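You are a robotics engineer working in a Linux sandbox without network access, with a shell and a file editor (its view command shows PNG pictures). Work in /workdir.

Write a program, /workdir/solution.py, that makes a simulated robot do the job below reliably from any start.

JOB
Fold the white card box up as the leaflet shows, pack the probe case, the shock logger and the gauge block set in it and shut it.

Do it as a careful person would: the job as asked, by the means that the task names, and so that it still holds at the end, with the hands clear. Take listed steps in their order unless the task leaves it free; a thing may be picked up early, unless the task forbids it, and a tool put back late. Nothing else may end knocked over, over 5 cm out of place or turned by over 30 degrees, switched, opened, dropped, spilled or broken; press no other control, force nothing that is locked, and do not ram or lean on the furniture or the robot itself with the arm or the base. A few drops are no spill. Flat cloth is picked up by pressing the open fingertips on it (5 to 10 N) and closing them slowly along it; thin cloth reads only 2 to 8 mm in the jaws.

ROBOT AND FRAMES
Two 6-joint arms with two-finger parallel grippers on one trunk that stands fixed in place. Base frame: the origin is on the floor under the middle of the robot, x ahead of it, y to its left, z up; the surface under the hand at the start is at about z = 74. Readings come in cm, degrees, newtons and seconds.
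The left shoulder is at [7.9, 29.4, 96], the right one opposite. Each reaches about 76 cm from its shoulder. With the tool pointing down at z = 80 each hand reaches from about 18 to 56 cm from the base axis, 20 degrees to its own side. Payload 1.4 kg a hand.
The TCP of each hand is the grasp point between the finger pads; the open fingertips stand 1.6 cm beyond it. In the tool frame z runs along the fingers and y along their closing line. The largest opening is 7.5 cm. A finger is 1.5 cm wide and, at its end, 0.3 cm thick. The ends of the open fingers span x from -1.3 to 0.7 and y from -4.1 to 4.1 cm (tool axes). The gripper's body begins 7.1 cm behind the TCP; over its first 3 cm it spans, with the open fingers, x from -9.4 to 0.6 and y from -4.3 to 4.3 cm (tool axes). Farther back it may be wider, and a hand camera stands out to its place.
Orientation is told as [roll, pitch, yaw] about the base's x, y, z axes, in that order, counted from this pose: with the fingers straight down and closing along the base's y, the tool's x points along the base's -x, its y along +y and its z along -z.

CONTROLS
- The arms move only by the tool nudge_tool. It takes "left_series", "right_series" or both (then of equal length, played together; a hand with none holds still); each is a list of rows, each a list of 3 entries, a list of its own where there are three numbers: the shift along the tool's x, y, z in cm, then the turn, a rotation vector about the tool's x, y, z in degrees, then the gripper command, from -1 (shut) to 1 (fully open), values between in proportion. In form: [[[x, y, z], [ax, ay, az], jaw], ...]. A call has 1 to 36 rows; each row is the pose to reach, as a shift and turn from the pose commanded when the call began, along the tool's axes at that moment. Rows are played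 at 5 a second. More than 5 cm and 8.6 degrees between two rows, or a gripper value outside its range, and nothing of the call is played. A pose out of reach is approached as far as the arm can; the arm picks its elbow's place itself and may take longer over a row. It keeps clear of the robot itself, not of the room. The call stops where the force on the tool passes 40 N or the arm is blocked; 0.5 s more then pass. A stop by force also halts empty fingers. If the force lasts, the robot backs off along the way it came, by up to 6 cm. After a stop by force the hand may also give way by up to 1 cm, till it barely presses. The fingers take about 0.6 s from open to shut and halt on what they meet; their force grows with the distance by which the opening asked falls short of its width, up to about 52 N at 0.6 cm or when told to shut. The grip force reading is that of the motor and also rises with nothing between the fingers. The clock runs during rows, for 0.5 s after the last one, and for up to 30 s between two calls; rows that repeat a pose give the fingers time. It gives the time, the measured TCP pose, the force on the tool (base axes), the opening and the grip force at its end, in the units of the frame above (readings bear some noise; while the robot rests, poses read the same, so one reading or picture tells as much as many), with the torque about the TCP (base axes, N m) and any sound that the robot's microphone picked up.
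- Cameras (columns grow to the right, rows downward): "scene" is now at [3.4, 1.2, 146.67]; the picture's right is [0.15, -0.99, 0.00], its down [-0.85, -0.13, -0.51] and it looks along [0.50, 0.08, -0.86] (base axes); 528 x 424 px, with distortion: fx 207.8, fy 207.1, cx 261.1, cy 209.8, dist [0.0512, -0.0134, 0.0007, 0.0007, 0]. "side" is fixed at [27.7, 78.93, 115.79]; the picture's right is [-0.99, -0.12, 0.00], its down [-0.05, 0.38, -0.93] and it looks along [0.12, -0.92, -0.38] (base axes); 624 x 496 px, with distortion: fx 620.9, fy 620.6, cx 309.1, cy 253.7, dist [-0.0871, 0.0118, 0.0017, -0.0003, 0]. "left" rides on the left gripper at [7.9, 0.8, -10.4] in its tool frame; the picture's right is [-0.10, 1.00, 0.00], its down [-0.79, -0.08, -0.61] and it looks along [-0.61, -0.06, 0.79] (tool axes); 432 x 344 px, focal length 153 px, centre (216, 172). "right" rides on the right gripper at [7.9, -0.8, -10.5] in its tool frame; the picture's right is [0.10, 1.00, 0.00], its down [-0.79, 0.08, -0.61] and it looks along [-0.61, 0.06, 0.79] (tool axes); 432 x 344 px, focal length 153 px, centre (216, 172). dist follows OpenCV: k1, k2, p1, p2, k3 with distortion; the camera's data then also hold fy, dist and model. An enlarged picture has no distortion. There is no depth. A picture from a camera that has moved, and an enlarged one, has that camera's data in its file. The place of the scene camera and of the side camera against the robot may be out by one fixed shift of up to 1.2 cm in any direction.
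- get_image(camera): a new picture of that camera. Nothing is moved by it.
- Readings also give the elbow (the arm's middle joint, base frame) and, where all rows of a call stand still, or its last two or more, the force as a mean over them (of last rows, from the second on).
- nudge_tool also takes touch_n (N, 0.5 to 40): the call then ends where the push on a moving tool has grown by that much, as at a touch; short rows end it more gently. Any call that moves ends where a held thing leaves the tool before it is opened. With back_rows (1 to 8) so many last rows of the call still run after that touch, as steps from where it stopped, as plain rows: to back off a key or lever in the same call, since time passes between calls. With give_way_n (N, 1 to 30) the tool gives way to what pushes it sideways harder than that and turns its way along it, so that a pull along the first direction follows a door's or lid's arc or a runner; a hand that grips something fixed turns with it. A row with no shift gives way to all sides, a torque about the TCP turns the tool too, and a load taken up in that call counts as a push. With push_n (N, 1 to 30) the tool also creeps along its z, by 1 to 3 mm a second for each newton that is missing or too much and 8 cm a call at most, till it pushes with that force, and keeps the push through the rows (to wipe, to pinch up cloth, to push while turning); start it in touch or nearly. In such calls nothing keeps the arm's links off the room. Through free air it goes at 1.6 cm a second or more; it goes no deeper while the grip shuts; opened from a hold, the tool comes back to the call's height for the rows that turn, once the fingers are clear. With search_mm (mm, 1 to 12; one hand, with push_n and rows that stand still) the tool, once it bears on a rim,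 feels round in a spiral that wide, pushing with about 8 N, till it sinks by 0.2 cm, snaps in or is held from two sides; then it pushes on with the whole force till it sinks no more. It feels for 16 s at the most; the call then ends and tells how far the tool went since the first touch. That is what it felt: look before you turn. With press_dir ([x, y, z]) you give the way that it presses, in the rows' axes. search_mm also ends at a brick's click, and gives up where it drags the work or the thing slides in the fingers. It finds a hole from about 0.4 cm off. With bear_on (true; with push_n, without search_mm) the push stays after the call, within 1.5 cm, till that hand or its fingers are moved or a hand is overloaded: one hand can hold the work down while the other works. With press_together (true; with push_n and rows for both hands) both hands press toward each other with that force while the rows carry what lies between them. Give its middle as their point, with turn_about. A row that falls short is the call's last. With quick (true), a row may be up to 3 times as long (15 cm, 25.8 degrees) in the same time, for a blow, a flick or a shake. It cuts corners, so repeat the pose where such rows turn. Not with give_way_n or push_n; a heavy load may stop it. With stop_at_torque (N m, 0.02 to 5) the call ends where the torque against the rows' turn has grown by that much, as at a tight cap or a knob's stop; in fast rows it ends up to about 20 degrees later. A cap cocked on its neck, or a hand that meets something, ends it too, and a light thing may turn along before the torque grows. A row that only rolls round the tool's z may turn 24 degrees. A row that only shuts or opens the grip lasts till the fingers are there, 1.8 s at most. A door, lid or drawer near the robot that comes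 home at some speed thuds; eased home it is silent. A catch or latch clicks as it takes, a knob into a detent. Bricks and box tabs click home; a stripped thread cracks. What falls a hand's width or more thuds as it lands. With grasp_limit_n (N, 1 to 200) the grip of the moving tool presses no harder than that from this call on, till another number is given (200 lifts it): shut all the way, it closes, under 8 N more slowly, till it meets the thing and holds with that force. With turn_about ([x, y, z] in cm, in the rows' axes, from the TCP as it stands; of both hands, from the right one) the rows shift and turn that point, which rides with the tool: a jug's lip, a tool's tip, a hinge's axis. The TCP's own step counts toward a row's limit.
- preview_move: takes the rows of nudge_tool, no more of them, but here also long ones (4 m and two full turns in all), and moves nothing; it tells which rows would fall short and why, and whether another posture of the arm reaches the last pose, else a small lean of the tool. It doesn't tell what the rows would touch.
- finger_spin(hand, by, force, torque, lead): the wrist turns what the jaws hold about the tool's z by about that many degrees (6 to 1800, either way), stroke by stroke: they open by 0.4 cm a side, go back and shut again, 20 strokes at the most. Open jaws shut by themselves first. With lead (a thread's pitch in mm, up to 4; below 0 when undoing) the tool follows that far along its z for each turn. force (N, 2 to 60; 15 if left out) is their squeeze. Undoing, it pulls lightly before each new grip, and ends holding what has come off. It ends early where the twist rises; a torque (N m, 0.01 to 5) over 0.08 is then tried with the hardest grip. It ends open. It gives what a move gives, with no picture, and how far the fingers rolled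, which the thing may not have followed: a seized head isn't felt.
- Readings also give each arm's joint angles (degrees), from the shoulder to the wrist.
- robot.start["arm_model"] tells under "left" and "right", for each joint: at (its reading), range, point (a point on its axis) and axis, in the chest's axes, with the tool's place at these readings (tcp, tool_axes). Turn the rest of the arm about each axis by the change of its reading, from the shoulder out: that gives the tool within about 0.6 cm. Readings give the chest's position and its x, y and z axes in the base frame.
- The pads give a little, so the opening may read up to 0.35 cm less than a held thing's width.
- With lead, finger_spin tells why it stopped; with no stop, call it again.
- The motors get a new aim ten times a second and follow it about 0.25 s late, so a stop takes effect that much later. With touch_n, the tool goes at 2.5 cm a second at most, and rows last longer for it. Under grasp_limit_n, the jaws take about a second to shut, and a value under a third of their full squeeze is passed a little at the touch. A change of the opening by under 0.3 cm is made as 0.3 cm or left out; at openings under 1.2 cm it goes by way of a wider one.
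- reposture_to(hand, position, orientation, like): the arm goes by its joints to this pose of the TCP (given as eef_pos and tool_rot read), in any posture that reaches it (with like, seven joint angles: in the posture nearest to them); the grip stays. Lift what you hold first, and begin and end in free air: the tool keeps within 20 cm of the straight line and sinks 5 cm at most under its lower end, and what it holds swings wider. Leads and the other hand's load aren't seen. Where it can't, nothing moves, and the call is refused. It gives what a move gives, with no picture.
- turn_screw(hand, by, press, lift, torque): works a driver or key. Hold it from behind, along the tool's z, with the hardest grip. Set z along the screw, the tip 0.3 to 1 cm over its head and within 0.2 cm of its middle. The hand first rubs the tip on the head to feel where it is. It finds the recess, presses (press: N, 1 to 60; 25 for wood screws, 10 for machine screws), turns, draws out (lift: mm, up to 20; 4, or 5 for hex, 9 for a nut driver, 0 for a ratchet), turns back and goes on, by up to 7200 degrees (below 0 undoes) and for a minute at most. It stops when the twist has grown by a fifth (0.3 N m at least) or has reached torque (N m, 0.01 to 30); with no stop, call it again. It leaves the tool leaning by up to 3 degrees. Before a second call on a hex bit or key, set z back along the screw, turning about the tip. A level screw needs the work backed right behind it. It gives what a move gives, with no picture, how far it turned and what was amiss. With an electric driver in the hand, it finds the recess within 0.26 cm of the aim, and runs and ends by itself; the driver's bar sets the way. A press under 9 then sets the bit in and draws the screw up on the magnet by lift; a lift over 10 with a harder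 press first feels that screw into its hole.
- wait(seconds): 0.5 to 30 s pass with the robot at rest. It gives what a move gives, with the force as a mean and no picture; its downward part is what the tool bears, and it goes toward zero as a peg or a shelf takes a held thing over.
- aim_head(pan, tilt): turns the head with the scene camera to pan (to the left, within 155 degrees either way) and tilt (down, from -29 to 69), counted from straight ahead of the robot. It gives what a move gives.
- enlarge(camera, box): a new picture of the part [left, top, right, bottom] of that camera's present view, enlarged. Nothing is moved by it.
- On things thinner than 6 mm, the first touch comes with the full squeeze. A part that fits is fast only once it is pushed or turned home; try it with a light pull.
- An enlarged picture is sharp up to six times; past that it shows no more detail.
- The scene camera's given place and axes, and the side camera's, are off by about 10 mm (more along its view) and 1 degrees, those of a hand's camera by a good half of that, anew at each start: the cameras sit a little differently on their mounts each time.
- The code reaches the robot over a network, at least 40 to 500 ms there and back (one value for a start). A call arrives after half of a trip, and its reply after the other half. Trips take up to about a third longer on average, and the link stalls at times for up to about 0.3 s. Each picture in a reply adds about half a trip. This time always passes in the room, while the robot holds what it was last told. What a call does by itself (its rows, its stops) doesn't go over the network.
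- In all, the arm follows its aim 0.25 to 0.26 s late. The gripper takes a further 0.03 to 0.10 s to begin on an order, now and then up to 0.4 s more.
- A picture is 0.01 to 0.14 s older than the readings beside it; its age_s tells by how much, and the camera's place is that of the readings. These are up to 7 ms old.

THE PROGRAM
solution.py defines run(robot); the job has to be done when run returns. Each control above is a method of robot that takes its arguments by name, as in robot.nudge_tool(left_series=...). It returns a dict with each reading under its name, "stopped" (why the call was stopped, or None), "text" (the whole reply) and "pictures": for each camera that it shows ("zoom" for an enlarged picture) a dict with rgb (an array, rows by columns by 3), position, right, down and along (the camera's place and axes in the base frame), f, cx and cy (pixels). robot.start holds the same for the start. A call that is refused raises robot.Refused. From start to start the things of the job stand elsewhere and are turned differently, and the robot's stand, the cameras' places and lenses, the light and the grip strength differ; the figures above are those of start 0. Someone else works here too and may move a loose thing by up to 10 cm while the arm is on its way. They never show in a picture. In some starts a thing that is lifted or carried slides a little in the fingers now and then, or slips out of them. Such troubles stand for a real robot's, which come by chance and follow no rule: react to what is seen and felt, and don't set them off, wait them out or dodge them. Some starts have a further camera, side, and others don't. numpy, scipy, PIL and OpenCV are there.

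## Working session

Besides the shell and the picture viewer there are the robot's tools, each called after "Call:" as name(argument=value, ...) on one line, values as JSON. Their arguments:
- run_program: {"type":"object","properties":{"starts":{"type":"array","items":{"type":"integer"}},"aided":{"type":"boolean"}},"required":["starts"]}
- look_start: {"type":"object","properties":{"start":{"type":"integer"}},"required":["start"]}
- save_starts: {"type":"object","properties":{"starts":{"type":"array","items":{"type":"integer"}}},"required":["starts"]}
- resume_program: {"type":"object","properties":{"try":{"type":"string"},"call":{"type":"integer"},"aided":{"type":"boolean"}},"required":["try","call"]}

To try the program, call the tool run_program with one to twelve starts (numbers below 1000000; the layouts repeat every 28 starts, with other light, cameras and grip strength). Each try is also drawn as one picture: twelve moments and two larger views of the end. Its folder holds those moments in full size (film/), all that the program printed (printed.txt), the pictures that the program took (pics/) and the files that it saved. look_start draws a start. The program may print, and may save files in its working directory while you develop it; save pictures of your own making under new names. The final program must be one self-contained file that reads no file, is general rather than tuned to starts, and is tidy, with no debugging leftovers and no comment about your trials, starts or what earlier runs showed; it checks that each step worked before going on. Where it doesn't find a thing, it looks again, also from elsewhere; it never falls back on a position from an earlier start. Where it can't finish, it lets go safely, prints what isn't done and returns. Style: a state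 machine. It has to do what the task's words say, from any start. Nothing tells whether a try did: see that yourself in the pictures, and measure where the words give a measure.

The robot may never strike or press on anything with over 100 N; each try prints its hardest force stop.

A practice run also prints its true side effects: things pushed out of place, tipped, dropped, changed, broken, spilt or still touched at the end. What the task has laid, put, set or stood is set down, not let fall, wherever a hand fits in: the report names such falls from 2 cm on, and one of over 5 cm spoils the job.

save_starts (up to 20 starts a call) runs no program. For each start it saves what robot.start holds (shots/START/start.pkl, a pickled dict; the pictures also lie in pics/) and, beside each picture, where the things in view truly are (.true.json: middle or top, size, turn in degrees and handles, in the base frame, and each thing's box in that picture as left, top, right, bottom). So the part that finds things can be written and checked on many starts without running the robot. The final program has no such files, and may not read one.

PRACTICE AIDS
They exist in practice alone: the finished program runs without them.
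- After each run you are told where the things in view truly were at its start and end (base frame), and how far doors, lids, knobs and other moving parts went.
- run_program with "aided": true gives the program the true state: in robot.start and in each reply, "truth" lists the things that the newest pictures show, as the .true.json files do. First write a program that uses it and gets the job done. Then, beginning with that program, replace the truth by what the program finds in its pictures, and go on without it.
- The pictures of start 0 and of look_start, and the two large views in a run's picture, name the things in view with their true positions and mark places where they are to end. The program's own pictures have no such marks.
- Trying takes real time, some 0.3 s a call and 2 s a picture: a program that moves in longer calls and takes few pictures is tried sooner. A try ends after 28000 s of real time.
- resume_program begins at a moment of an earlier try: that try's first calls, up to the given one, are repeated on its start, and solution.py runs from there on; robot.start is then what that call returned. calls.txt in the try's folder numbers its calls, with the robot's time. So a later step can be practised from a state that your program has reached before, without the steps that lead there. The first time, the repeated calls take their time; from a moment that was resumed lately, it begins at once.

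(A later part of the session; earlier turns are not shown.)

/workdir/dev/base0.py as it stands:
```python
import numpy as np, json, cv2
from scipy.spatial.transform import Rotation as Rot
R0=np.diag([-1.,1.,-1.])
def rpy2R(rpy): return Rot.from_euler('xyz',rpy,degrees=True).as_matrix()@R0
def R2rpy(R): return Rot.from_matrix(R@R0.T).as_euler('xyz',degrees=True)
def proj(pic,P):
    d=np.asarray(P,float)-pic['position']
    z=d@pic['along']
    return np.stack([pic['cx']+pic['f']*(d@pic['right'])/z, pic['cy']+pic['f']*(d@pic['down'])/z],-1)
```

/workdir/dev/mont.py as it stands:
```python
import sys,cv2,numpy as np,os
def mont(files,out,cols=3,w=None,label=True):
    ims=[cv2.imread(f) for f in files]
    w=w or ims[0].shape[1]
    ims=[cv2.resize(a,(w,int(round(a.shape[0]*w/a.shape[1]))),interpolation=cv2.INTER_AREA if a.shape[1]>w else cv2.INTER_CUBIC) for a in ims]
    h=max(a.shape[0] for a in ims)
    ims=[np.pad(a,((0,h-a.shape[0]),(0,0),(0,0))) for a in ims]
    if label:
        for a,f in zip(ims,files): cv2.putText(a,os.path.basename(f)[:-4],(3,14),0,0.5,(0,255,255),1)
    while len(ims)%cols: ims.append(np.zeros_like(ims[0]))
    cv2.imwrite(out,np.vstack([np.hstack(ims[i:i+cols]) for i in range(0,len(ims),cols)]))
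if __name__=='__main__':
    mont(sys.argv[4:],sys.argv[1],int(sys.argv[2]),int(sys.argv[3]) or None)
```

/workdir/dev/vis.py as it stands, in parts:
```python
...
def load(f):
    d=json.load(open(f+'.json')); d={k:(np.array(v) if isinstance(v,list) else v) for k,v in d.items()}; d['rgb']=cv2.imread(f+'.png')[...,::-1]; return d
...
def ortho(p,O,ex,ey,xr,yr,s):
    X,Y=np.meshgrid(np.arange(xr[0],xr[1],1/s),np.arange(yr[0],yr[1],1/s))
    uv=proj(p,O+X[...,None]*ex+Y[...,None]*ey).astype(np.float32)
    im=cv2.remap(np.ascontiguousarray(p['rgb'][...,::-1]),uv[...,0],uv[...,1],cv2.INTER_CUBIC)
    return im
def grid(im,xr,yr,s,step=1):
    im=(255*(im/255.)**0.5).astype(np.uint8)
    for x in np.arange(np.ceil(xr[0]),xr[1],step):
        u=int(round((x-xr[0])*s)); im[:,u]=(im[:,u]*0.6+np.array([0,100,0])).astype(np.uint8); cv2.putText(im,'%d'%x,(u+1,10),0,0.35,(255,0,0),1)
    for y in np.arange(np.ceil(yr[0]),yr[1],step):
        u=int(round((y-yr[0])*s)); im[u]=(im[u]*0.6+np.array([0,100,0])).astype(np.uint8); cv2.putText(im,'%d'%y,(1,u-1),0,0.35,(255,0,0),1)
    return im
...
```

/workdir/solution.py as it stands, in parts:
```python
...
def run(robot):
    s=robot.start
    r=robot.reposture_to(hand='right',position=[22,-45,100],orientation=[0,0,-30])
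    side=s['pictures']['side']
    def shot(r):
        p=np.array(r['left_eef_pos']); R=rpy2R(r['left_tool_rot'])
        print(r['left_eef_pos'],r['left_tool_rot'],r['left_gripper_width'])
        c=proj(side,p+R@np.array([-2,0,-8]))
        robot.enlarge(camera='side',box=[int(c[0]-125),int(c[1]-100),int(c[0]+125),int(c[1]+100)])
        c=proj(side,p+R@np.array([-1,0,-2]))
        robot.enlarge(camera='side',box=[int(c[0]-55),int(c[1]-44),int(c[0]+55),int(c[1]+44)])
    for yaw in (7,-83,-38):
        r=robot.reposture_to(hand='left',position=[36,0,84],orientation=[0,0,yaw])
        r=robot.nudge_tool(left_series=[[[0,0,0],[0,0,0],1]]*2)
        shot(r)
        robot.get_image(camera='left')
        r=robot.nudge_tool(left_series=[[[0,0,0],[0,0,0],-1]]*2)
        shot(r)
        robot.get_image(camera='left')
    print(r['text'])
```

View /tmp/a.png

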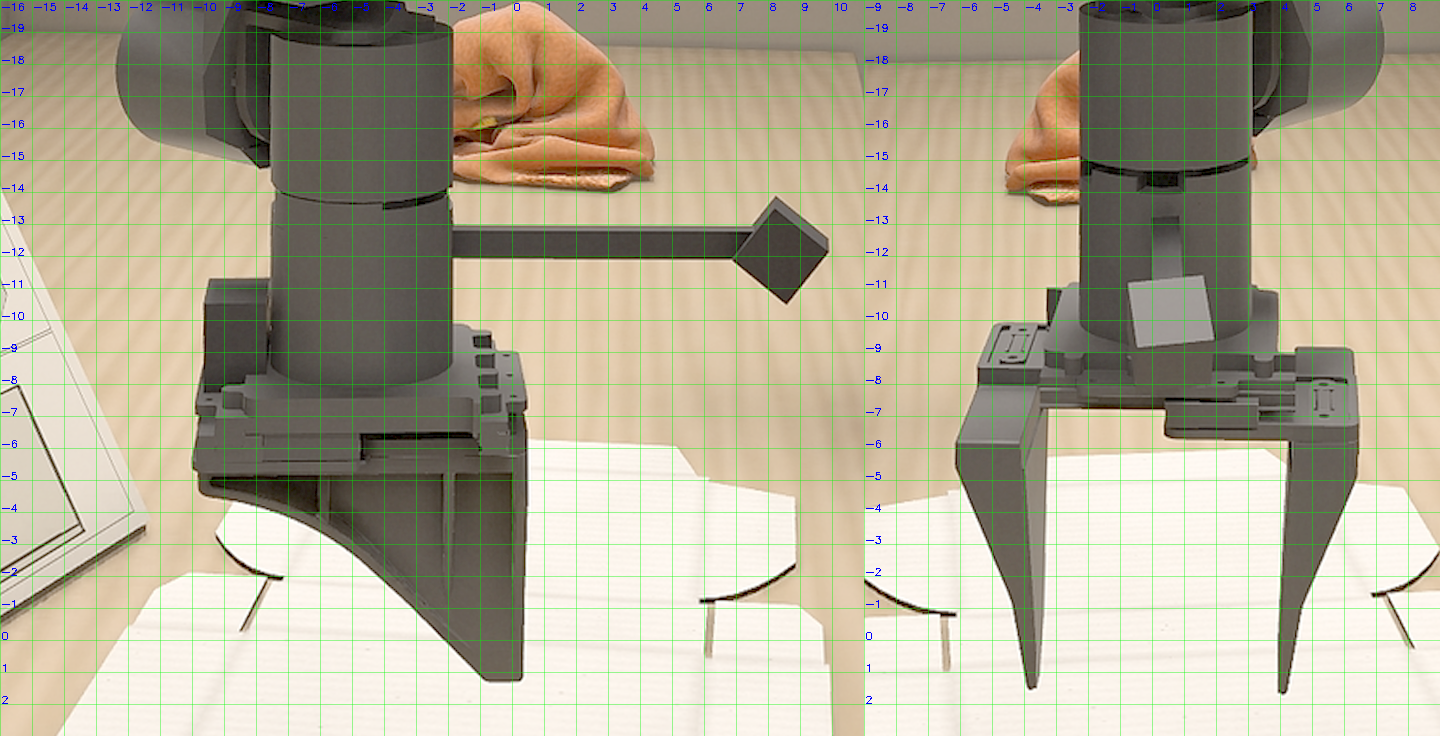

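```bash
cd /workdir; cat > /tmp/m2.py <<'E'
import sys; sys.path.insert(0,'/workdir/dev')
from vis import *
d='/workdir/runs/003_start0/pics/'
p=load(d+'009_zoom')
# box frame: X toward front (+y), Y toward left side... 
a=np.radians(-0.6)
ex=np.array([-np.sin(a),np.cos(a),0]); ey=np.array([np.cos(a),np.sin(a),0])
O=np.array([39.13,-13.47,74.28])
xr=(-35,21); yr=(-17,17)
im=ortho(p,O,ex,ey,xr,yr,30)
cv2.imwrite('/tmp/a.png',grid((255*(im/255.)**2.5).astype(np.uint8),xr,yr,30,2))
E
python3 /tmp/m2.py
```

```text
(no output)
```

View /tmp/a.png

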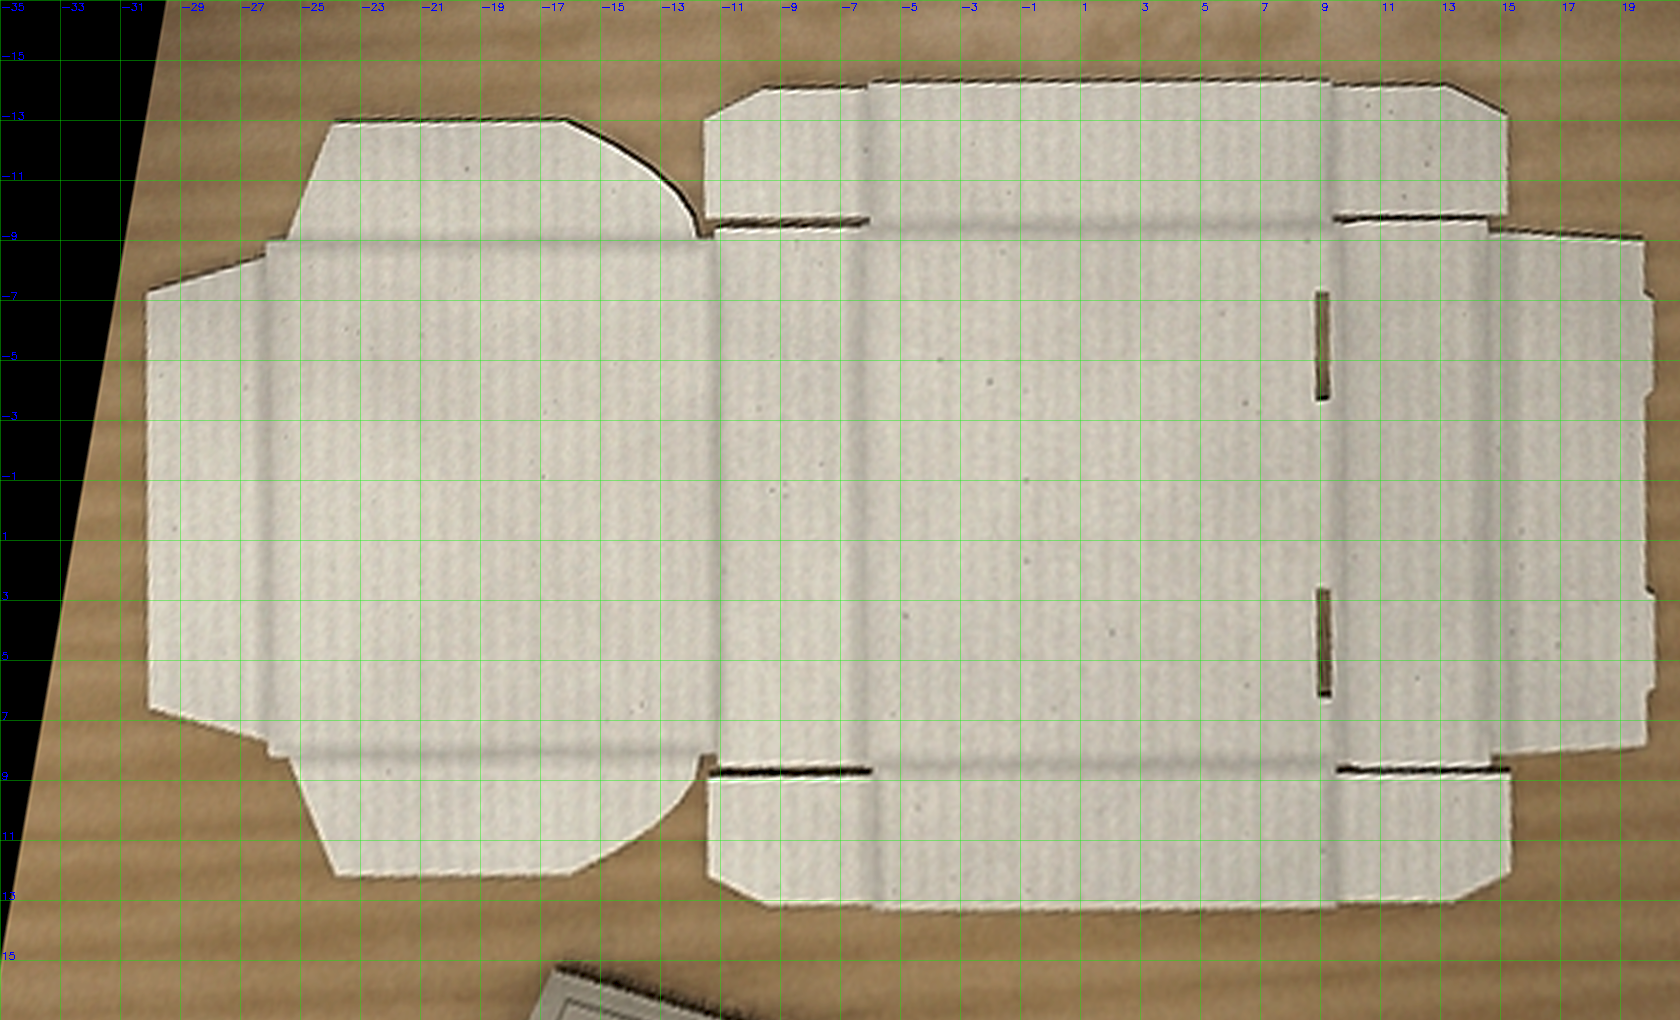

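```bash
cd /workdir; python3 - <<'E'
import json,glob,pickle,numpy as np,collections
acc=collections.defaultdict(list)
for i in range(28):
    T={}
    for f in glob.glob(f'/workdir/shots/{i}/pics/*.true.json'):
        for t in json.load(open(f))['things']: T[t['name']]=t
    b=T['white card box']; c=np.array(b['centre'])
    # refine yaw from points
    yaw=np.radians(b['yaw'])
    ex=np.array([np.sin(yaw),-np.cos(yaw),0]); ey=np.array([np.cos(yaw),np.sin(yaw),0])
    for n,t in T.items():
        if 'pivot' in t:
            f=lambda p:[(np.array(p)-c)@ex,(np.array(p)-c)@ey,p[2]]
            acc[n].append(f(t['pivot'])+f(t['centre'])+(f(t['handles'][0]) if 'handles' in t else [0,0,0]))
    if i<3: print({n:t.get('now') for n,t in T.items() if 'now' in t})
np.set_printoptions(precision=2,suppress=True,linewidth=200)
for n,v in sorted(acc.items()): print(n[15:].ljust(16),len(v),np.mean(v,0))
E
```

```text
{'white card box right front ear': -0.0, 'white card box right side': 0.0, 'white card box front wall': -0.0, 'white card box wall top': -0.0, 'white card box inner wall': 0.0, 'white card box right back ear': 0.0, 'white card box back wall': -0.0, 'white card box left front ear': -0.0, 'white card box left side': 0.0, 'white card box right lid wing': 0.0}
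{'white card box right side': 0.0, 'white card box right front ear': -0.0, 'white card box front wall': -0.0, 'white card box wall top': -0.0, 'white card box inner wall': 0.0, 'white card box right back ear': 0.0, 'white card box back wall': -0.0, 'white card box left side': 0.0, 'white card box left front ear': -0.0, 'white card box left back ear': 0.0, 'white card box right lid wing': 0.0}
{'white card box right side': 0.0, 'white card box right back ear': 0.0, 'white card box back wall': -0.0, 'white card box right front ear': -0.0, 'white card box front wall': -0.0, 'white card box right lid wing': 0.0, 'white card box lid': 0.0, 'white card box wall top': -0.0, 'white card box left side': 0.0, 'white card box left back ear': 0.0}
back wall        28 [ -8.15   0.01  74.1  -10.62   0.01  74.1    0.     0.     0.  ]
front wall       28 [ 8.17 -0.   74.1  10.63 -0.   74.1   0.    0.    0.  ]
inner wall       24 [13.75 -0.   74.1  16.17 -0.01 74.1  17.78 -0.   74.1 ]
left back ear    15 [ -7.82 -11.65  74.1  -10.59 -11.56  74.1  -12.69 -10.58  74.1 ]
left front ear   15 [  7.81 -11.66  74.11  10.77 -11.59  74.11  13.02 -10.59  74.11]
left lid wing    1 [-20.71  -8.73  74.1  -21.05 -10.54  74.1  -22.17 -11.99  74.1 ]
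left side        28 [  0.    -9.14  74.1   -0.   -11.6   74.1    0.     0.     0.  ]
lid              17 [-13.05  -0.    74.1  -20.71   0.02  74.1    0.     0.     0.  ]
lid flap         1 [-28.32   0.05  74.1  -30.38   0.01  74.1  -31.63  -0.02  74.1 ]
right back ear   28 [ -7.8   11.68  74.1  -10.56  11.61  74.1  -12.67  11.19  74.1 ]
right front ear  28 [ 7.83 11.67 74.1  10.77 11.6  74.1  13.04 11.18 74.1 ]
right lid wing   21 [-20.71   8.73  74.1  -21.03  10.62  74.1  -22.15  12.02  74.1 ]
right side       28 [ 0.01  9.16 74.1   0.01 11.61 74.1   0.    0.    0.  ]
wall top         27 [13.07 -0.01 74.1  13.42 -0.   74.1   0.    0.    0.  ]
```

```bash
cd /workdir
cat > dev/lib.py <<'E'
import numpy as np, json, cv2
from scipy.spatial.transform import Rotation as Rot
np.set_printoptions(precision=2,suppress=True,linewidth=200)
R0=np.diag([-1.,1.,-1.])
UP=np.array([0,0,1.])
TIP=np.array([0,0,1.6])
def unit(v): v=np.asarray(v,float); return v/np.linalg.norm(v)
def rpy2R(rpy): return Rot.from_euler('xyz',rpy,degrees=True).as_matrix()@R0
def R2rpy(R): return Rot.from_matrix(R@R0.T).as_euler('xyz',degrees=True)
def rot(axis,deg): return Rot.from_rotvec(unit(axis)*np.radians(deg)).as_matrix()
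def rvec(R): return Rot.from_matrix(R).as_rotvec(degrees=True)
def frame(z,x):
    z=unit(z); x=unit(np.asarray(x,float)-z*(z@np.asarray(x,float))); return np.stack([x,np.cross(z,x),z],1)
def proj(pic,P):
    d=np.asarray(P,float)-pic['position']
    z=d@pic['along']
    return np.stack([pic['cx']+pic['f']*(d@pic['right'])/z, pic['cy']+pic['f']*(d@pic['down'])/z],-1)
def rodr(a,t):
    K=np.array([[0,-a[2],a[1]],[a[2],0,-a[0]],[-a[1],a[0],0]]); return np.eye(3)+np.sin(t)*K+(1-np.cos(t))*K@K
class Kin:
    J=[0,1,3,4,5,6]
    def __init__(s,m,chest=(0,0,96)):
        s.at=np.array(m['at'])[s.J]; s.rng=np.array(m['range'])[s.J]
        s.pt=np.array(m['point'])[s.J]+chest; s.ax=np.array([unit(m['axis'][j]) for j in s.J])
        s.tcp=np.array(m['tcp'])+chest; u,_,v=np.linalg.svd(np.array(m['tool_axes']).T); s.R=u@v
    def fk(s,q):
        R=np.eye(3); t=np.zeros(3); P=[];A=[]
        for i in range(6):
            P.append(R@s.pt[i]+t); A.append(R@s.ax[i])
            Ri=rodr(s.ax[i],np.radians(q[i]-s.at[i])); t=R@(s.pt[i]-Ri@s.pt[i])+t; R=R@Ri
        return R@s.tcp+t,R@s.R,np.array(P),np.array(A)
    def ik(s,p,R,q=None,it=40):
        q=np.array(s.at if q is None else q,float)
        for _ in range(it):
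            p1,R1,P,A=s.fk(q)
            e=np.r_[p-p1,20*np.radians(rvec(R@R1.T))]
            if e@e<1e-4: break
            J=np.vstack([np.cross(A,p1-P).T,20*A.T])
            d=np.degrees(J.T@np.linalg.solve(J@J.T+0.5*np.eye(6),e))
            q=np.clip(q+d*min(1,25/np.abs(d).max()),s.rng[:,0],s.rng[:,1])
        return q,np.linalg.norm(e)
class Dev:
    def __init__(s,robot):
        s.rb=robot; s.r=robot.start; s.cmd={}; s.jaw={}; s.T={}; s.pics=dict(robot.start.get('pictures',{}))
        for h in ('left','right'):
            s.sync(h); s.jaw[h]=np.clip(s.r[h+'_gripper_width']/3.75-1,-1,1)
        s.note(s.r)
    def note(s,r):
        for t in r.get('truth',[]) or []: s.T[t['name'].replace('white card box ','')]=t
        s.pics.update(r.get('pictures') or {})
        if 'left_eef_pos' in r: s.r=r
        return r
    def meas(s,h): return np.array(s.r[h+'_eef_pos']),rpy2R(s.r[h+'_tool_rot'])
    def sync(s,h): s.cmd[h]=s.meas(h)
    def box(s):
        b=s.T['white card box']; y=np.radians(b['yaw'])
        s.O=np.array([b['centre'][0],b['centre'][1],74.]); s.B=np.array([[np.sin(y),np.cos(y),0],[-np.cos(y),np.sin(y),0],[0,0,1]])
    def W(s,p): return s.O+s.B@np.asarray(p,float)
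    def pose(s,tip,z,x,pt=TIP):
        R=s.B@frame(z,x); return s.W(tip)-R@np.asarray(pt,float),R
    def tip(s,h,pt=TIP):
        p,R=s.meas(h); return s.B.T@(p+R@pt-s.O)
    def ctip(s,h,pt=TIP):
        p,R=s.cmd[h]; return s.B.T@(p+R@pt-s.O)
    def goto(s,h,pose):
        s.note(s.rb.reposture_to(hand=h,position=[float(v) for v in pose[0]],orientation=[float(v) for v in R2rpy(pose[1])])); s.cmd[h]=pose
    def rows(s,h,poses,step,jaw,turn=8):
        out=[]; p0,Ra=s.cmd[h]
        for w in poses:
            p,R=w[0],w[1]; j=w[2] if len(w)>2 else jaw
            v=rvec(Ra.T@R); n=int(max(1,np.ceil(np.linalg.norm(p-p0)/step),np.ceil(np.linalg.norm(v)/turn)))
            for k in range(1,n+1): out.append((p0+(p-p0)*k/n,Ra@Rot.from_rotvec(v*k/n,degrees=True).as_matrix(),j))
            p0,Ra=p,R
        return out
    def move(s,h,poses,step=2.5,jaw=None,turn=8,**kw):
        if isinstance(poses,tuple): poses=[poses]
        return s.play({h:s.rows(h,poses,step,s.jaw[h] if jaw is None else jaw,turn)},**kw)
    def play(s,rows,**kw):
        n=max(len(v) for v in rows.values()); rows={h:v+[v[-1]]*(n-len(v)) for h,v in rows.items()}
        for k in range(0,n,36):
            a={}
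            for h,v in rows.items():
                p0,Ra=s.cmd[h]
                a[h+'_series']=[[(Ra.T@(p-p0)).tolist(),rvec(Ra.T@R).tolist(),float(j)] for p,R,j in v[k:k+36]]
            r=s.note(s.rb.nudge_tool(**a,**kw))
            for h,v in rows.items():
                l=v[k:k+36][-1]; s.cmd[h]=l[:2]; s.jaw[h]=l[2]
            if r['stopped'] or 'push_n' in kw:
                print('STOP',r['stopped'])
                for h in rows: s.sync(h)
                break
        return r
    def hold(s,h,n=2,jaw=None,**kw): return s.move(h,[s.cmd[h]]*n,jaw=jaw,**kw)
    def zoom(s,P,size=14,cam='scene'):
        if cam not in s.pics: s.note(s.rb.get_image(camera=cam))
        p=s.pics[cam]; c=proj(p,s.W(P)); d=(s.W(P)-p['position'])@p['along']; w=size*p['f']/d
        H,Wd=p['rgb'].shape[:2]
        return s.note(s.rb.enlarge(camera=cam,box=[int(max(0,c[0]-w)),int(max(0,c[1]-w*.8)),int(min(Wd,c[0]+w)),int(min(H,c[1]+w*.8))]))
    def ang(s):
        b=s.T['white card box']
        return 'box %s y%s t%s | '%(b['centre'],b['yaw'],b['tilt'])+' '.join('%s=%d'%(''.join(w[0] for w in n.split())+(n[-1] if n in('left side','right side','lid') else ''),round(t['now'])) for n,t in sorted(s.T.items()) if 'now' in t and abs(t['now'])>0.6)
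    def log(s,tag,*hs):
        o='%5.1f %-10s'%(s.r['t'],tag)
        for h in hs: o+=' %s tip%s cmd%s F%s'%(h[0],s.tip(h),s.ctip(h),np.round(s.B.T@np.array(s.r.get(h+'_mean force',s.r[h+'_wrist_force'])),1))
        print(o,s.ang())
E
cat > /tmp/e.py <<'E'
def run(robot):
    d=Dev(robot); d.box()
    d.goto('right',d.pose([-2,17,8],[0,0,-1],[-1,0,0]))
    d.hold('right',jaw=-1)
    Z=[-0.5,-0.1,-0.85]; X=[1,0.2,0]
    d.goto('left',d.pose([5,0,6],Z,X)); d.hold('left',jaw=-1)
    r=d.move('left',d.pose([5,0,-2],Z,X),step=0.4,touch_n=5); print(r['text'][:900]); d.log('touch','left')
    d.hold('left');d.log('hold','left')
    p,R=d.cmd['left']; d.move('left',(p-UP*0.7,R)); d.hold('left');d.log('press','left')
    d.zoom([0,8,2],20)
    Z=[0,0,-1]; X=[-1,0,0]
    d.move('right',d.pose([-2,15.5,2],Z,X)); d.log('above','right')
    r=d.move('right',d.pose([-2,15.5,-2],Z,X),step=0.3,touch_n=4); print(r['stopped']); d.log('touch','right')
    d.hold('right'); d.log('hold','right')
    t=d.ctip('right'); z0=t[2]
    d.zoom([-2,13,2],9,'side')
    for y,z in [(14.8,0),(14.3,0),(13.9,0),(13.6,0.1),(13.5,0.6),(13.4,1.2),(13,2),(12.2,3),(11,3.7),(9.5,4),(8,3.7),(9.5,4),(12,4.5),(14,6)]:
        d.move('right',d.pose([-2,y,z0+z],Z,X),step=0.4); d.zoom([-2,12,2],9,'side'); d.log('y%.1f'%y,'right')
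    robot.wait(seconds=10); d.zoom([-2,12,2],9,'side'); d.log('wait','right')
E
cat dev/lib.py /tmp/e.py > solution.py
```

```text
(no output)
```

Call:
run_program(starts=[0], aided=true)

```text
start 0: the program ran to its end; ended at 57 s after 43 calls; force stops 0; side effects: none; picture: runs/005_start0/film.png
truly, at the start (base frame, cm): white card box middle [39.1, -13.5, 74.1], turned 180.0 degrees; probe case middle [40.9, 23.1, 75.4], turned -91.0 degrees; white card box inside top [39.1, -13.7, 74.3], turned 180.0 degrees; shock logger middle [33.2, 22.9, 75.4], turned -84.0 degrees; gauge block set middle [48.6, 23.4, 75.3], turned -86.0 degrees; white card box right front ear middle [27.6, -2.6, 74.1], turned to -0.0 degrees (shut 90.0, open 0.0); white card box right side middle [27.5, -13.4, 74.1], turned to 0.0 degrees (shut 90.0, open 0.0); white card box front wall middle [39.2, -2.9, 74.1], turned to -0.0 degrees (shut 90.0, open 0.0); white card box wall top middle [39.2, -0.1, 74.1], turned to -0.0 degrees (shut 90.0, open 0.0); goods tray middle [40.9, 23.1, 74.5], turned -88.0 degrees; white card box inner wall middle [39.2, 2.7, 74.1], turned to 0.0 degrees (shut 90.0, open 0.0); white card box right back ear middle [27.4, -24.0, 74.1], turned to 0.0 degrees (shut 90.0, open 0.0); white card box back wall middle [39.0, -24.1, 74.1], turned to -0.0 degrees (shut 90.0, open 0.0); white card box left front ear middle [50.8, -2.8, 74.1], turned to -0.0 degrees (shut 90.0, open 0.0); white card box left side middle [50.7, -13.6, 74.1], turned to 0.0 degrees (shut 90.0, open 0.0); white card box right lid wing middle [28.3, -34.4, 74.1], turned to 0.0 degrees (shut 90.0, open 0.0)
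truly, at the end (base frame, cm): white card box middle [39.3, -13.5, 74.2], turned 179.0 degrees; probe case middle [40.9, 23.1, 75.4], turned -91.0 degrees; white card box inside top [39.3, -13.7, 74.3], turned 179.0 degrees; shock logger middle [33.2, 22.9, 75.4], turned -84.0 degrees; gauge block set middle [48.6, 23.4, 75.3], turned -86.0 degrees; white card box front wall middle [39.4, -2.9, 74.2], turned to 0.0 degrees (shut 90.0, open 0.0); white card box wall top middle [39.4, -0.1, 74.2], turned to -0.0 degrees (shut 90.0, open 0.0); white card box right side middle [27.7, -13.4, 74.2], turned to -0.0 degrees (shut 90.0, open 0.0); white card box inner wall middle [39.4, 2.6, 74.2], turned to -0.0 degrees (shut 90.0, open 0.0); white card box right front ear middle [27.8, -2.6, 74.2], turned to 0.0 degrees (shut 90.0, open 0.0); white card box right back ear middle [27.6, -24.0, 74.2], turned to 0.0 degrees (shut 90.0, open 0.0); white card box left front ear middle [51.0, -2.9, 74.2], turned to 0.0 degrees (shut 90.0, open 0.0); white card box left side middle [50.9, -13.6, 74.2], turned to 0.0 degrees (shut 90.0, open 0.0); white card box back wall middle [39.2, -24.1, 74.2], turned to -0.0 degrees (shut 90.0, open 0.0); white card box left back ear middle [50.8, -24.2, 74.2], turned to 0.0 degrees (shut 90.0, open 0.0); white card box right lid wing middle [28.5, -34.4, 74.2], turned to -0.0 degrees (shut 90.0, open 0.0)
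truly, parts that move: white card box right front ear turns from 90 (shut) to 0 (open) degrees: -0 at the start, -0 to -0 on the way, 0 at the end; white card box right side turns from 90 (shut) to 0 (open) degrees: 0 at the start, 0 to 0 on the way, -0 at the end; white card box front wall turns from 90 (shut) to 0 (open) degrees: -0 at the start, -0 to -0 on the way, 0 at the end; white card box wall top turns from 90 (shut) to 0 (open) degrees: -0 at the start, -0 to -0 on the way, -0 at the end; white card box inner wall turns from 90 (shut) to 0 (open) degrees: 0 at the start, 0 to 0 on the way, -0 at the end; white card box right back ear turns from 90 (shut) to 0 (open) degrees: 0 at the start, 0 to 0 on the way, 0 at the end; white card box back wall turns from 90 (shut) to 0 (open) degrees: -0 at the start, -0 to -0 on the way, -0 at the end; white card box left front ear turns from 90 (shut) to 0 (open) degrees: -0 at the start, -0 to -0 on the way, 0 at the end
-13.5, 74.1] y180.0 t0 | 
 15.5 above      r tip[-1.92 15.46  2.14] cmd[-2.  15.5  2. ] F[0.5 0.2 1. ] box [39.1, -13.5, 74.1] y180.0 t0 | 
STOP stopped in row 9 (right hand): the force on the tool changed by as much as was asked; the commanded pose now lies on the row's line, as far along as the tool got
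stopped in row 9 (right hand): the force on the tool changed by as much as was asked; the commanded pose now lies on the row's line, as far along as the tool got
 18.2 touch      r tip[-1.99 15.5   0.19] cmd[-1.99 15.5   0.19] F[-0.5  1.   1.2] box [39.1, -13.5, 74.1] y180.0 t0 | 
 19.4 hold       r tip[-1.99 15.5   0.19] cmd[-1.99 15.5   0.19] F[0.2 0.2 0.3] box [39.1, -13.5, 74.1] y180.0 t0 | 
 21.1 y14.8      r tip[-2.07 15.09  0.14] cmd[-2.   14.8   0.19] F[0.1 1.3 0.7] box [39.1, -13.5, 74.1] y180.0 t0 | 
 22.9 y14.3      r tip[-2.12 14.87  0.14] cmd[-2.   14.3   0.19] F[-1.5  1.7  0.8] box [39.1, -13.5, 74.1] y180.0 t0 | 
 24.6 y13.9      r tip[-1.99 14.2   0.15] cmd[-2.   13.9   0.19] F[-0.4  1.9  0.7] box [39.1, -13.5, 74.1] y180.0 t0 | 
 26.2 y13.6      r tip[-1.96 13.77  0.2 ] cmd[-2.   13.6   0.29] F[ 0.2  0.3 -0.2] box [39.3, -13.5, 74.2] y179.0 t0 | 
 28.0 y13.5      r tip[-2.   13.82  0.48] cmd[-2.   13.5   0.79] F[-0.4 -0.5 -1.1] box [39.3, -13.5, 74.2] y179.0 t0 | 
 29.7 y13.4      r tip[-1.94 13.57  1.14] cmd[-2.   13.4   1.39] F[-0.2  0.3 -0.8] box [39.3, -13.5, 74.2] y179.0 t0 | 
 31.7 y13.0      r tip[-2.01 13.24  1.82] cmd[-2.   13.    2.19] F[-0.4  0.5 -0.6] box [39.3, -13.5, 74.2] y179.0 t0 | 
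 33.2 y12.2      r tip[-2.01 13.24  1.82] cmd[-2.   12.2   3.19] F[ 0.7  0.5 -0.9] box [39.3, -13.5, 74.2] y179.0 t0 | 
 34.7 y11.0      r tip[-2.   13.23  1.82] cmd[-2.   11.    3.89] F[ 1.1  0.4 -1.4] box [39.3, -13.5, 74.2] y179.0 t0 | 
 36.3 y9.5       r tip[-2.   13.23  1.83] cmd[-2.    9.5   4.19] F[ 0.1  0.5 -0.8] box [39.3, -13.5, 74.2] y179.0 t0 | 
 37.8 y8.0       r tip[-2.   13.22  1.83] cmd[-2.    8.    3.89] F[ 1.  0. -1.] box [39.3, -13.5, 74.2] y179.0 t0 | 
 39.9 y9.5       r tip[-1.9  14.49  2.3 ] cmd[-2.    9.5   4.19] F[ 0.3 -2.1 -1.3] box [39.3, -13.5, 74.2] y179.0 t0 | 
 42.7 y12.0      r tip[-1.97 17.06  2.8 ] cmd[-2.   12.    4.69] F[ 1.2 -2.4 -1.9] box [39.3, -13.5, 74.2] y179.0 t0 | 
 45.4 y14.0      r tip[-1.87 19.    4.24] cmd[-2.   14.    6.19] F[ 0.3 -0.8 -0.8] box [39.3, -13.5, 74.2] y179.0 t0 | 
 45.4 wait       r tip[-1.87 19.    4.24] cmd[-2.   14.    6.19] F[ 0.3 -0.8 -0.8] box [39.3, -13.5, 74.2] y179.0 t0 |
```

```bash
cd /workdir; head -c 3000 runs/005_start0/printed.txt | head -32; ls runs/005_start0/pics | grep png | tr '\n' ' '
```

```text
STOP stopped in row 14 (left hand): the force on the tool changed by as much as was asked; the commanded pose now lies on the row's line, as far along as the tool got
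t: 10.0
left_eef_pos: [38.85, -7.87, 76.67]
left_tool_rot: [0.1, -31.0, -79.0]
left_wrist_force: [0.1, -0.9, 1.3]
left_ft_torque: [-0.01, 0.04, -0.01]
left_gripper_width: 0.0
left_finger_force: 38.3
left_joint angles: [46.1, 47.9, 0.0, 89.2, 16.0, 73.8, -29.0]
left_elbow: [20.99, 14.4, 113.71]
right_eef_pos: [22.16, -15.51, 83.61]
right_tool_rot: [-0.1, 0.1, 89.8]
right_wrist_force: [-1.1, -0.1, 0.2]
right_ft_torque: [-0.02, 0.03, 0.02]
right_gripper_width: 0.0
right_finger_force: 38.1
right_joint angles: [49.5, 5.1, 0.0, 134.2, 40.7, 90.1, -40.3]
right_elbow: [8.81, -26.7, 122.3]
left joints allow a turn about the tool's z of: [90.0, -150.0]
chest position: [0.02, 0.0, 95.99]
chest axes: [[1.0, 0.0, 0.0], [0.0, 1.0, 0.0], [0.0, 0.0, 1.0]]
head pan, tilt: [8.6, 59.5]
stopped in row 14 (left hand): the force on the tool changed by as much as was asked; the commanded pose now lies on the r
 10.0 touch      l tip[4.82 0.09 1.3 ] cmd[4.82 0.09 1.3 ] F[-0.9 -0.1  1.3] box [39.1, -13.5, 74.1] y180.0 t0 | 
 11.3 hold       l tip[5.05 0.15 1.26] cmd[4.82 0.09 1.3 ] F[-0.5 -0.8 -0.5] box [39.1, -13.5, 74.1] y180.0 t0 | 
 13.6 press      l tip[ 4.83 -0.12  1.22] cmd[4.82 0.09 0.6 ] F[-0.   0.3  0.6] box [39.1, -13.5, 74.1] y180.0 t0 | 
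 15.5 above      r tip[-1.92 15.46  2.14] cmd[-2.  15.5  2. ] F[0.5 0.2 1. ] box [39.1, -13.5, 74.1] y180.0 t0 | 
STOP stopped in row 9 (right hand): the force on the tool changed by as much as was asked; the commanded pose now lies on the row's line, as far along as the tool got
stopped in row 9 (right hand): the force on the tool changed by as much as was asked; the commanded pose now lies on the row's line, as far along as the tool got
 18.2 touch      r tip[-1.99 15.5   0.19] cmd[-1.99 15.5   0.19] F[-0.5  1.   1.2] box [39.1, -13.5, 74.1] y180.0 t0 | 
 19.4 hold       r tip[-1.99 15.5   0.19] cmd[-1.99 15.5   0.19] F[0.2 0.2 0.3] box [39.1, -13.5, 74.1] y180.0 t0 | 
 21.1 y14.8      r tip[-2.07 15.09  0.14] cmd[-2.   14.8   0.19] F[0.1 1.3 0.7] box [39.1, -13.5, 74.1] y180.0 t0 | 
000_left.png 000_right.png 000_scene.png 000_side.png 011_zoom.png 016_zoom.png 018_zoom.png 020_zoom.png 023_zoom.png 025_zoom.png 027_zoom.png 030_zoom.png 032_zoom.png 034_zoom.png 037_zoom.png 039_zoom.png 041_zoom.png 044_zoom.png 046_zoom.png 049_zoom.png 052_zoom.png 
```

View /workdir/runs/005_start0/film.png

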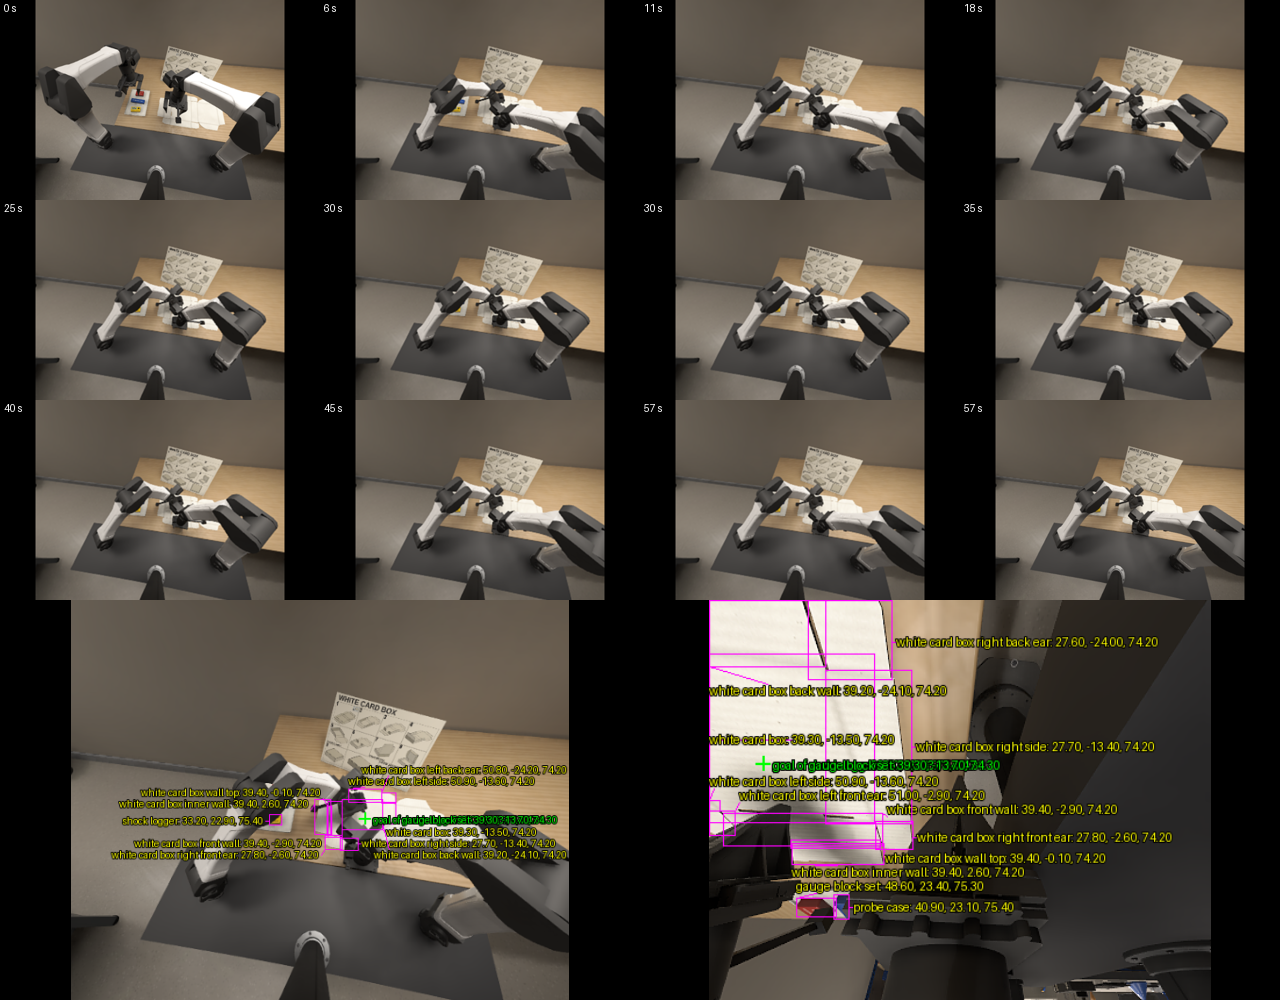

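```bash
cd /workdir/runs/005_start0/pics; python3 /workdir/dev/mont.py /tmp/a.png 3 520 011_zoom.png 016_zoom.png 023_zoom.png 025_zoom.png 027_zoom.png 037_zoom.png
```

```text
(no output)
```

View /tmp/a.png

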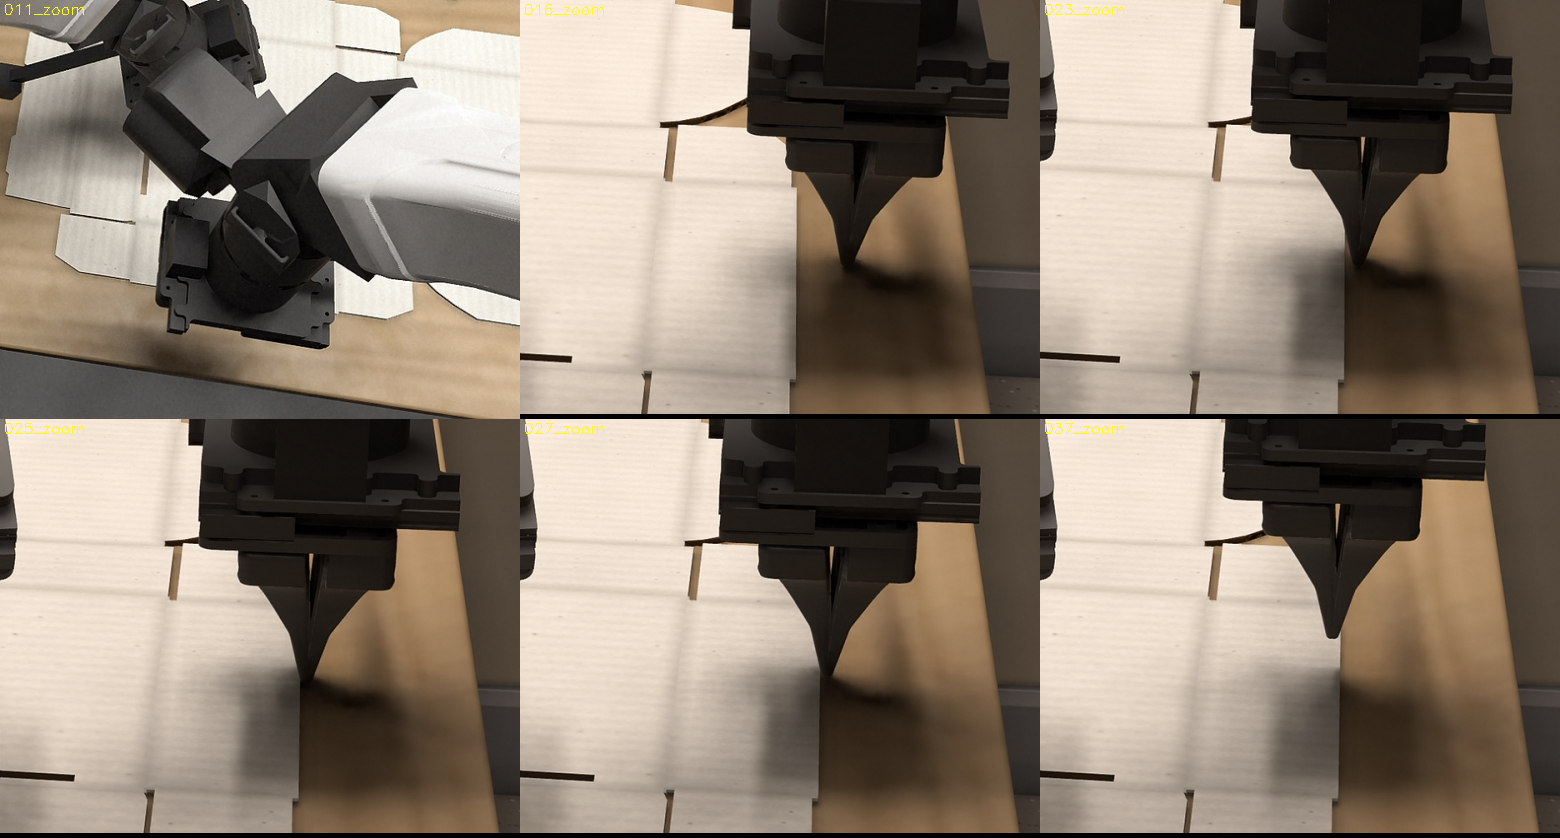

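```bash
cd /workdir; python3 - <<'E'
s=open('dev/lib.py').read()
s=s.replace("""        if 'left_eef_pos' in r: s.r=r
""","""        if 'left_eef_pos' in r: s.r=r
        s.remark=[l for l in r.get('text','').split('\\n') if not l.startswith(('t:','left_','right_','chest','head pan','taken','left joints allow','right joints allow')) and 'times; it has' not in l and l.strip()]
        if s.remark: print('   >>',' / '.join(s.remark)[:400])
""").replace("                print('STOP',r['stopped'])\n","")
open('dev/lib.py','w').write(s)
E
cat > /tmp/e.py <<'E'
def run(robot):
    d=Dev(robot); d.box()
    d.goto('right',d.pose([-3,17,8],[0,0,-1],[0,1,0]))
    d.hold('right',jaw=-1)
    Z=[-0.5,0.15,-0.85]; X=[1,0,0]
    d.goto('left',d.pose([5,-2,5],Z,X)); d.hold('left',jaw=-1)
    r=d.move('left',d.pose([5,-2,-2],Z,X),step=0.4,touch_n=5); d.log('touch','left')
    d.hold('left',n=8,push_n=14,bear_on=True,press_dir=(d.cmd['left'][1].T@-UP).tolist());d.log('hold','left')
    Z=[0,0,-1]; X=[-1,0,0]
    d.move('right',d.pose([-4,15.5,2],Z,X)); d.log('above','right','left')
    r=d.move('right',d.pose([-4,15.5,-2],Z,X),step=0.3,touch_n=4); d.log('touch','right')
    d.hold('right'); d.log('hold','right')
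    t=d.ctip('right'); z0=t[2]
    for y,z in [(14.3,0),(13.5,0),(13,0),(12.5,0),(12.5,0.6),(12.5,1.2),(12.2,2),(11.5,3),(10.5,3.7),(9.5,4),(8,3.7),(9.5,4),(12,4.5),(14,6)]:
        d.move('right',d.pose([-4,y,z0+z],Z,X),step=0.4); d.zoom([-4,12,2],9,'side'); d.log('y%.1f'%y,'right')
    d.note(robot.wait(seconds=10)); d.zoom([-2,12,2],9,'side'); d.log('wait','right','left')
E
cat dev/lib.py /tmp/e.py > solution.py
```

```text
(no output)
```

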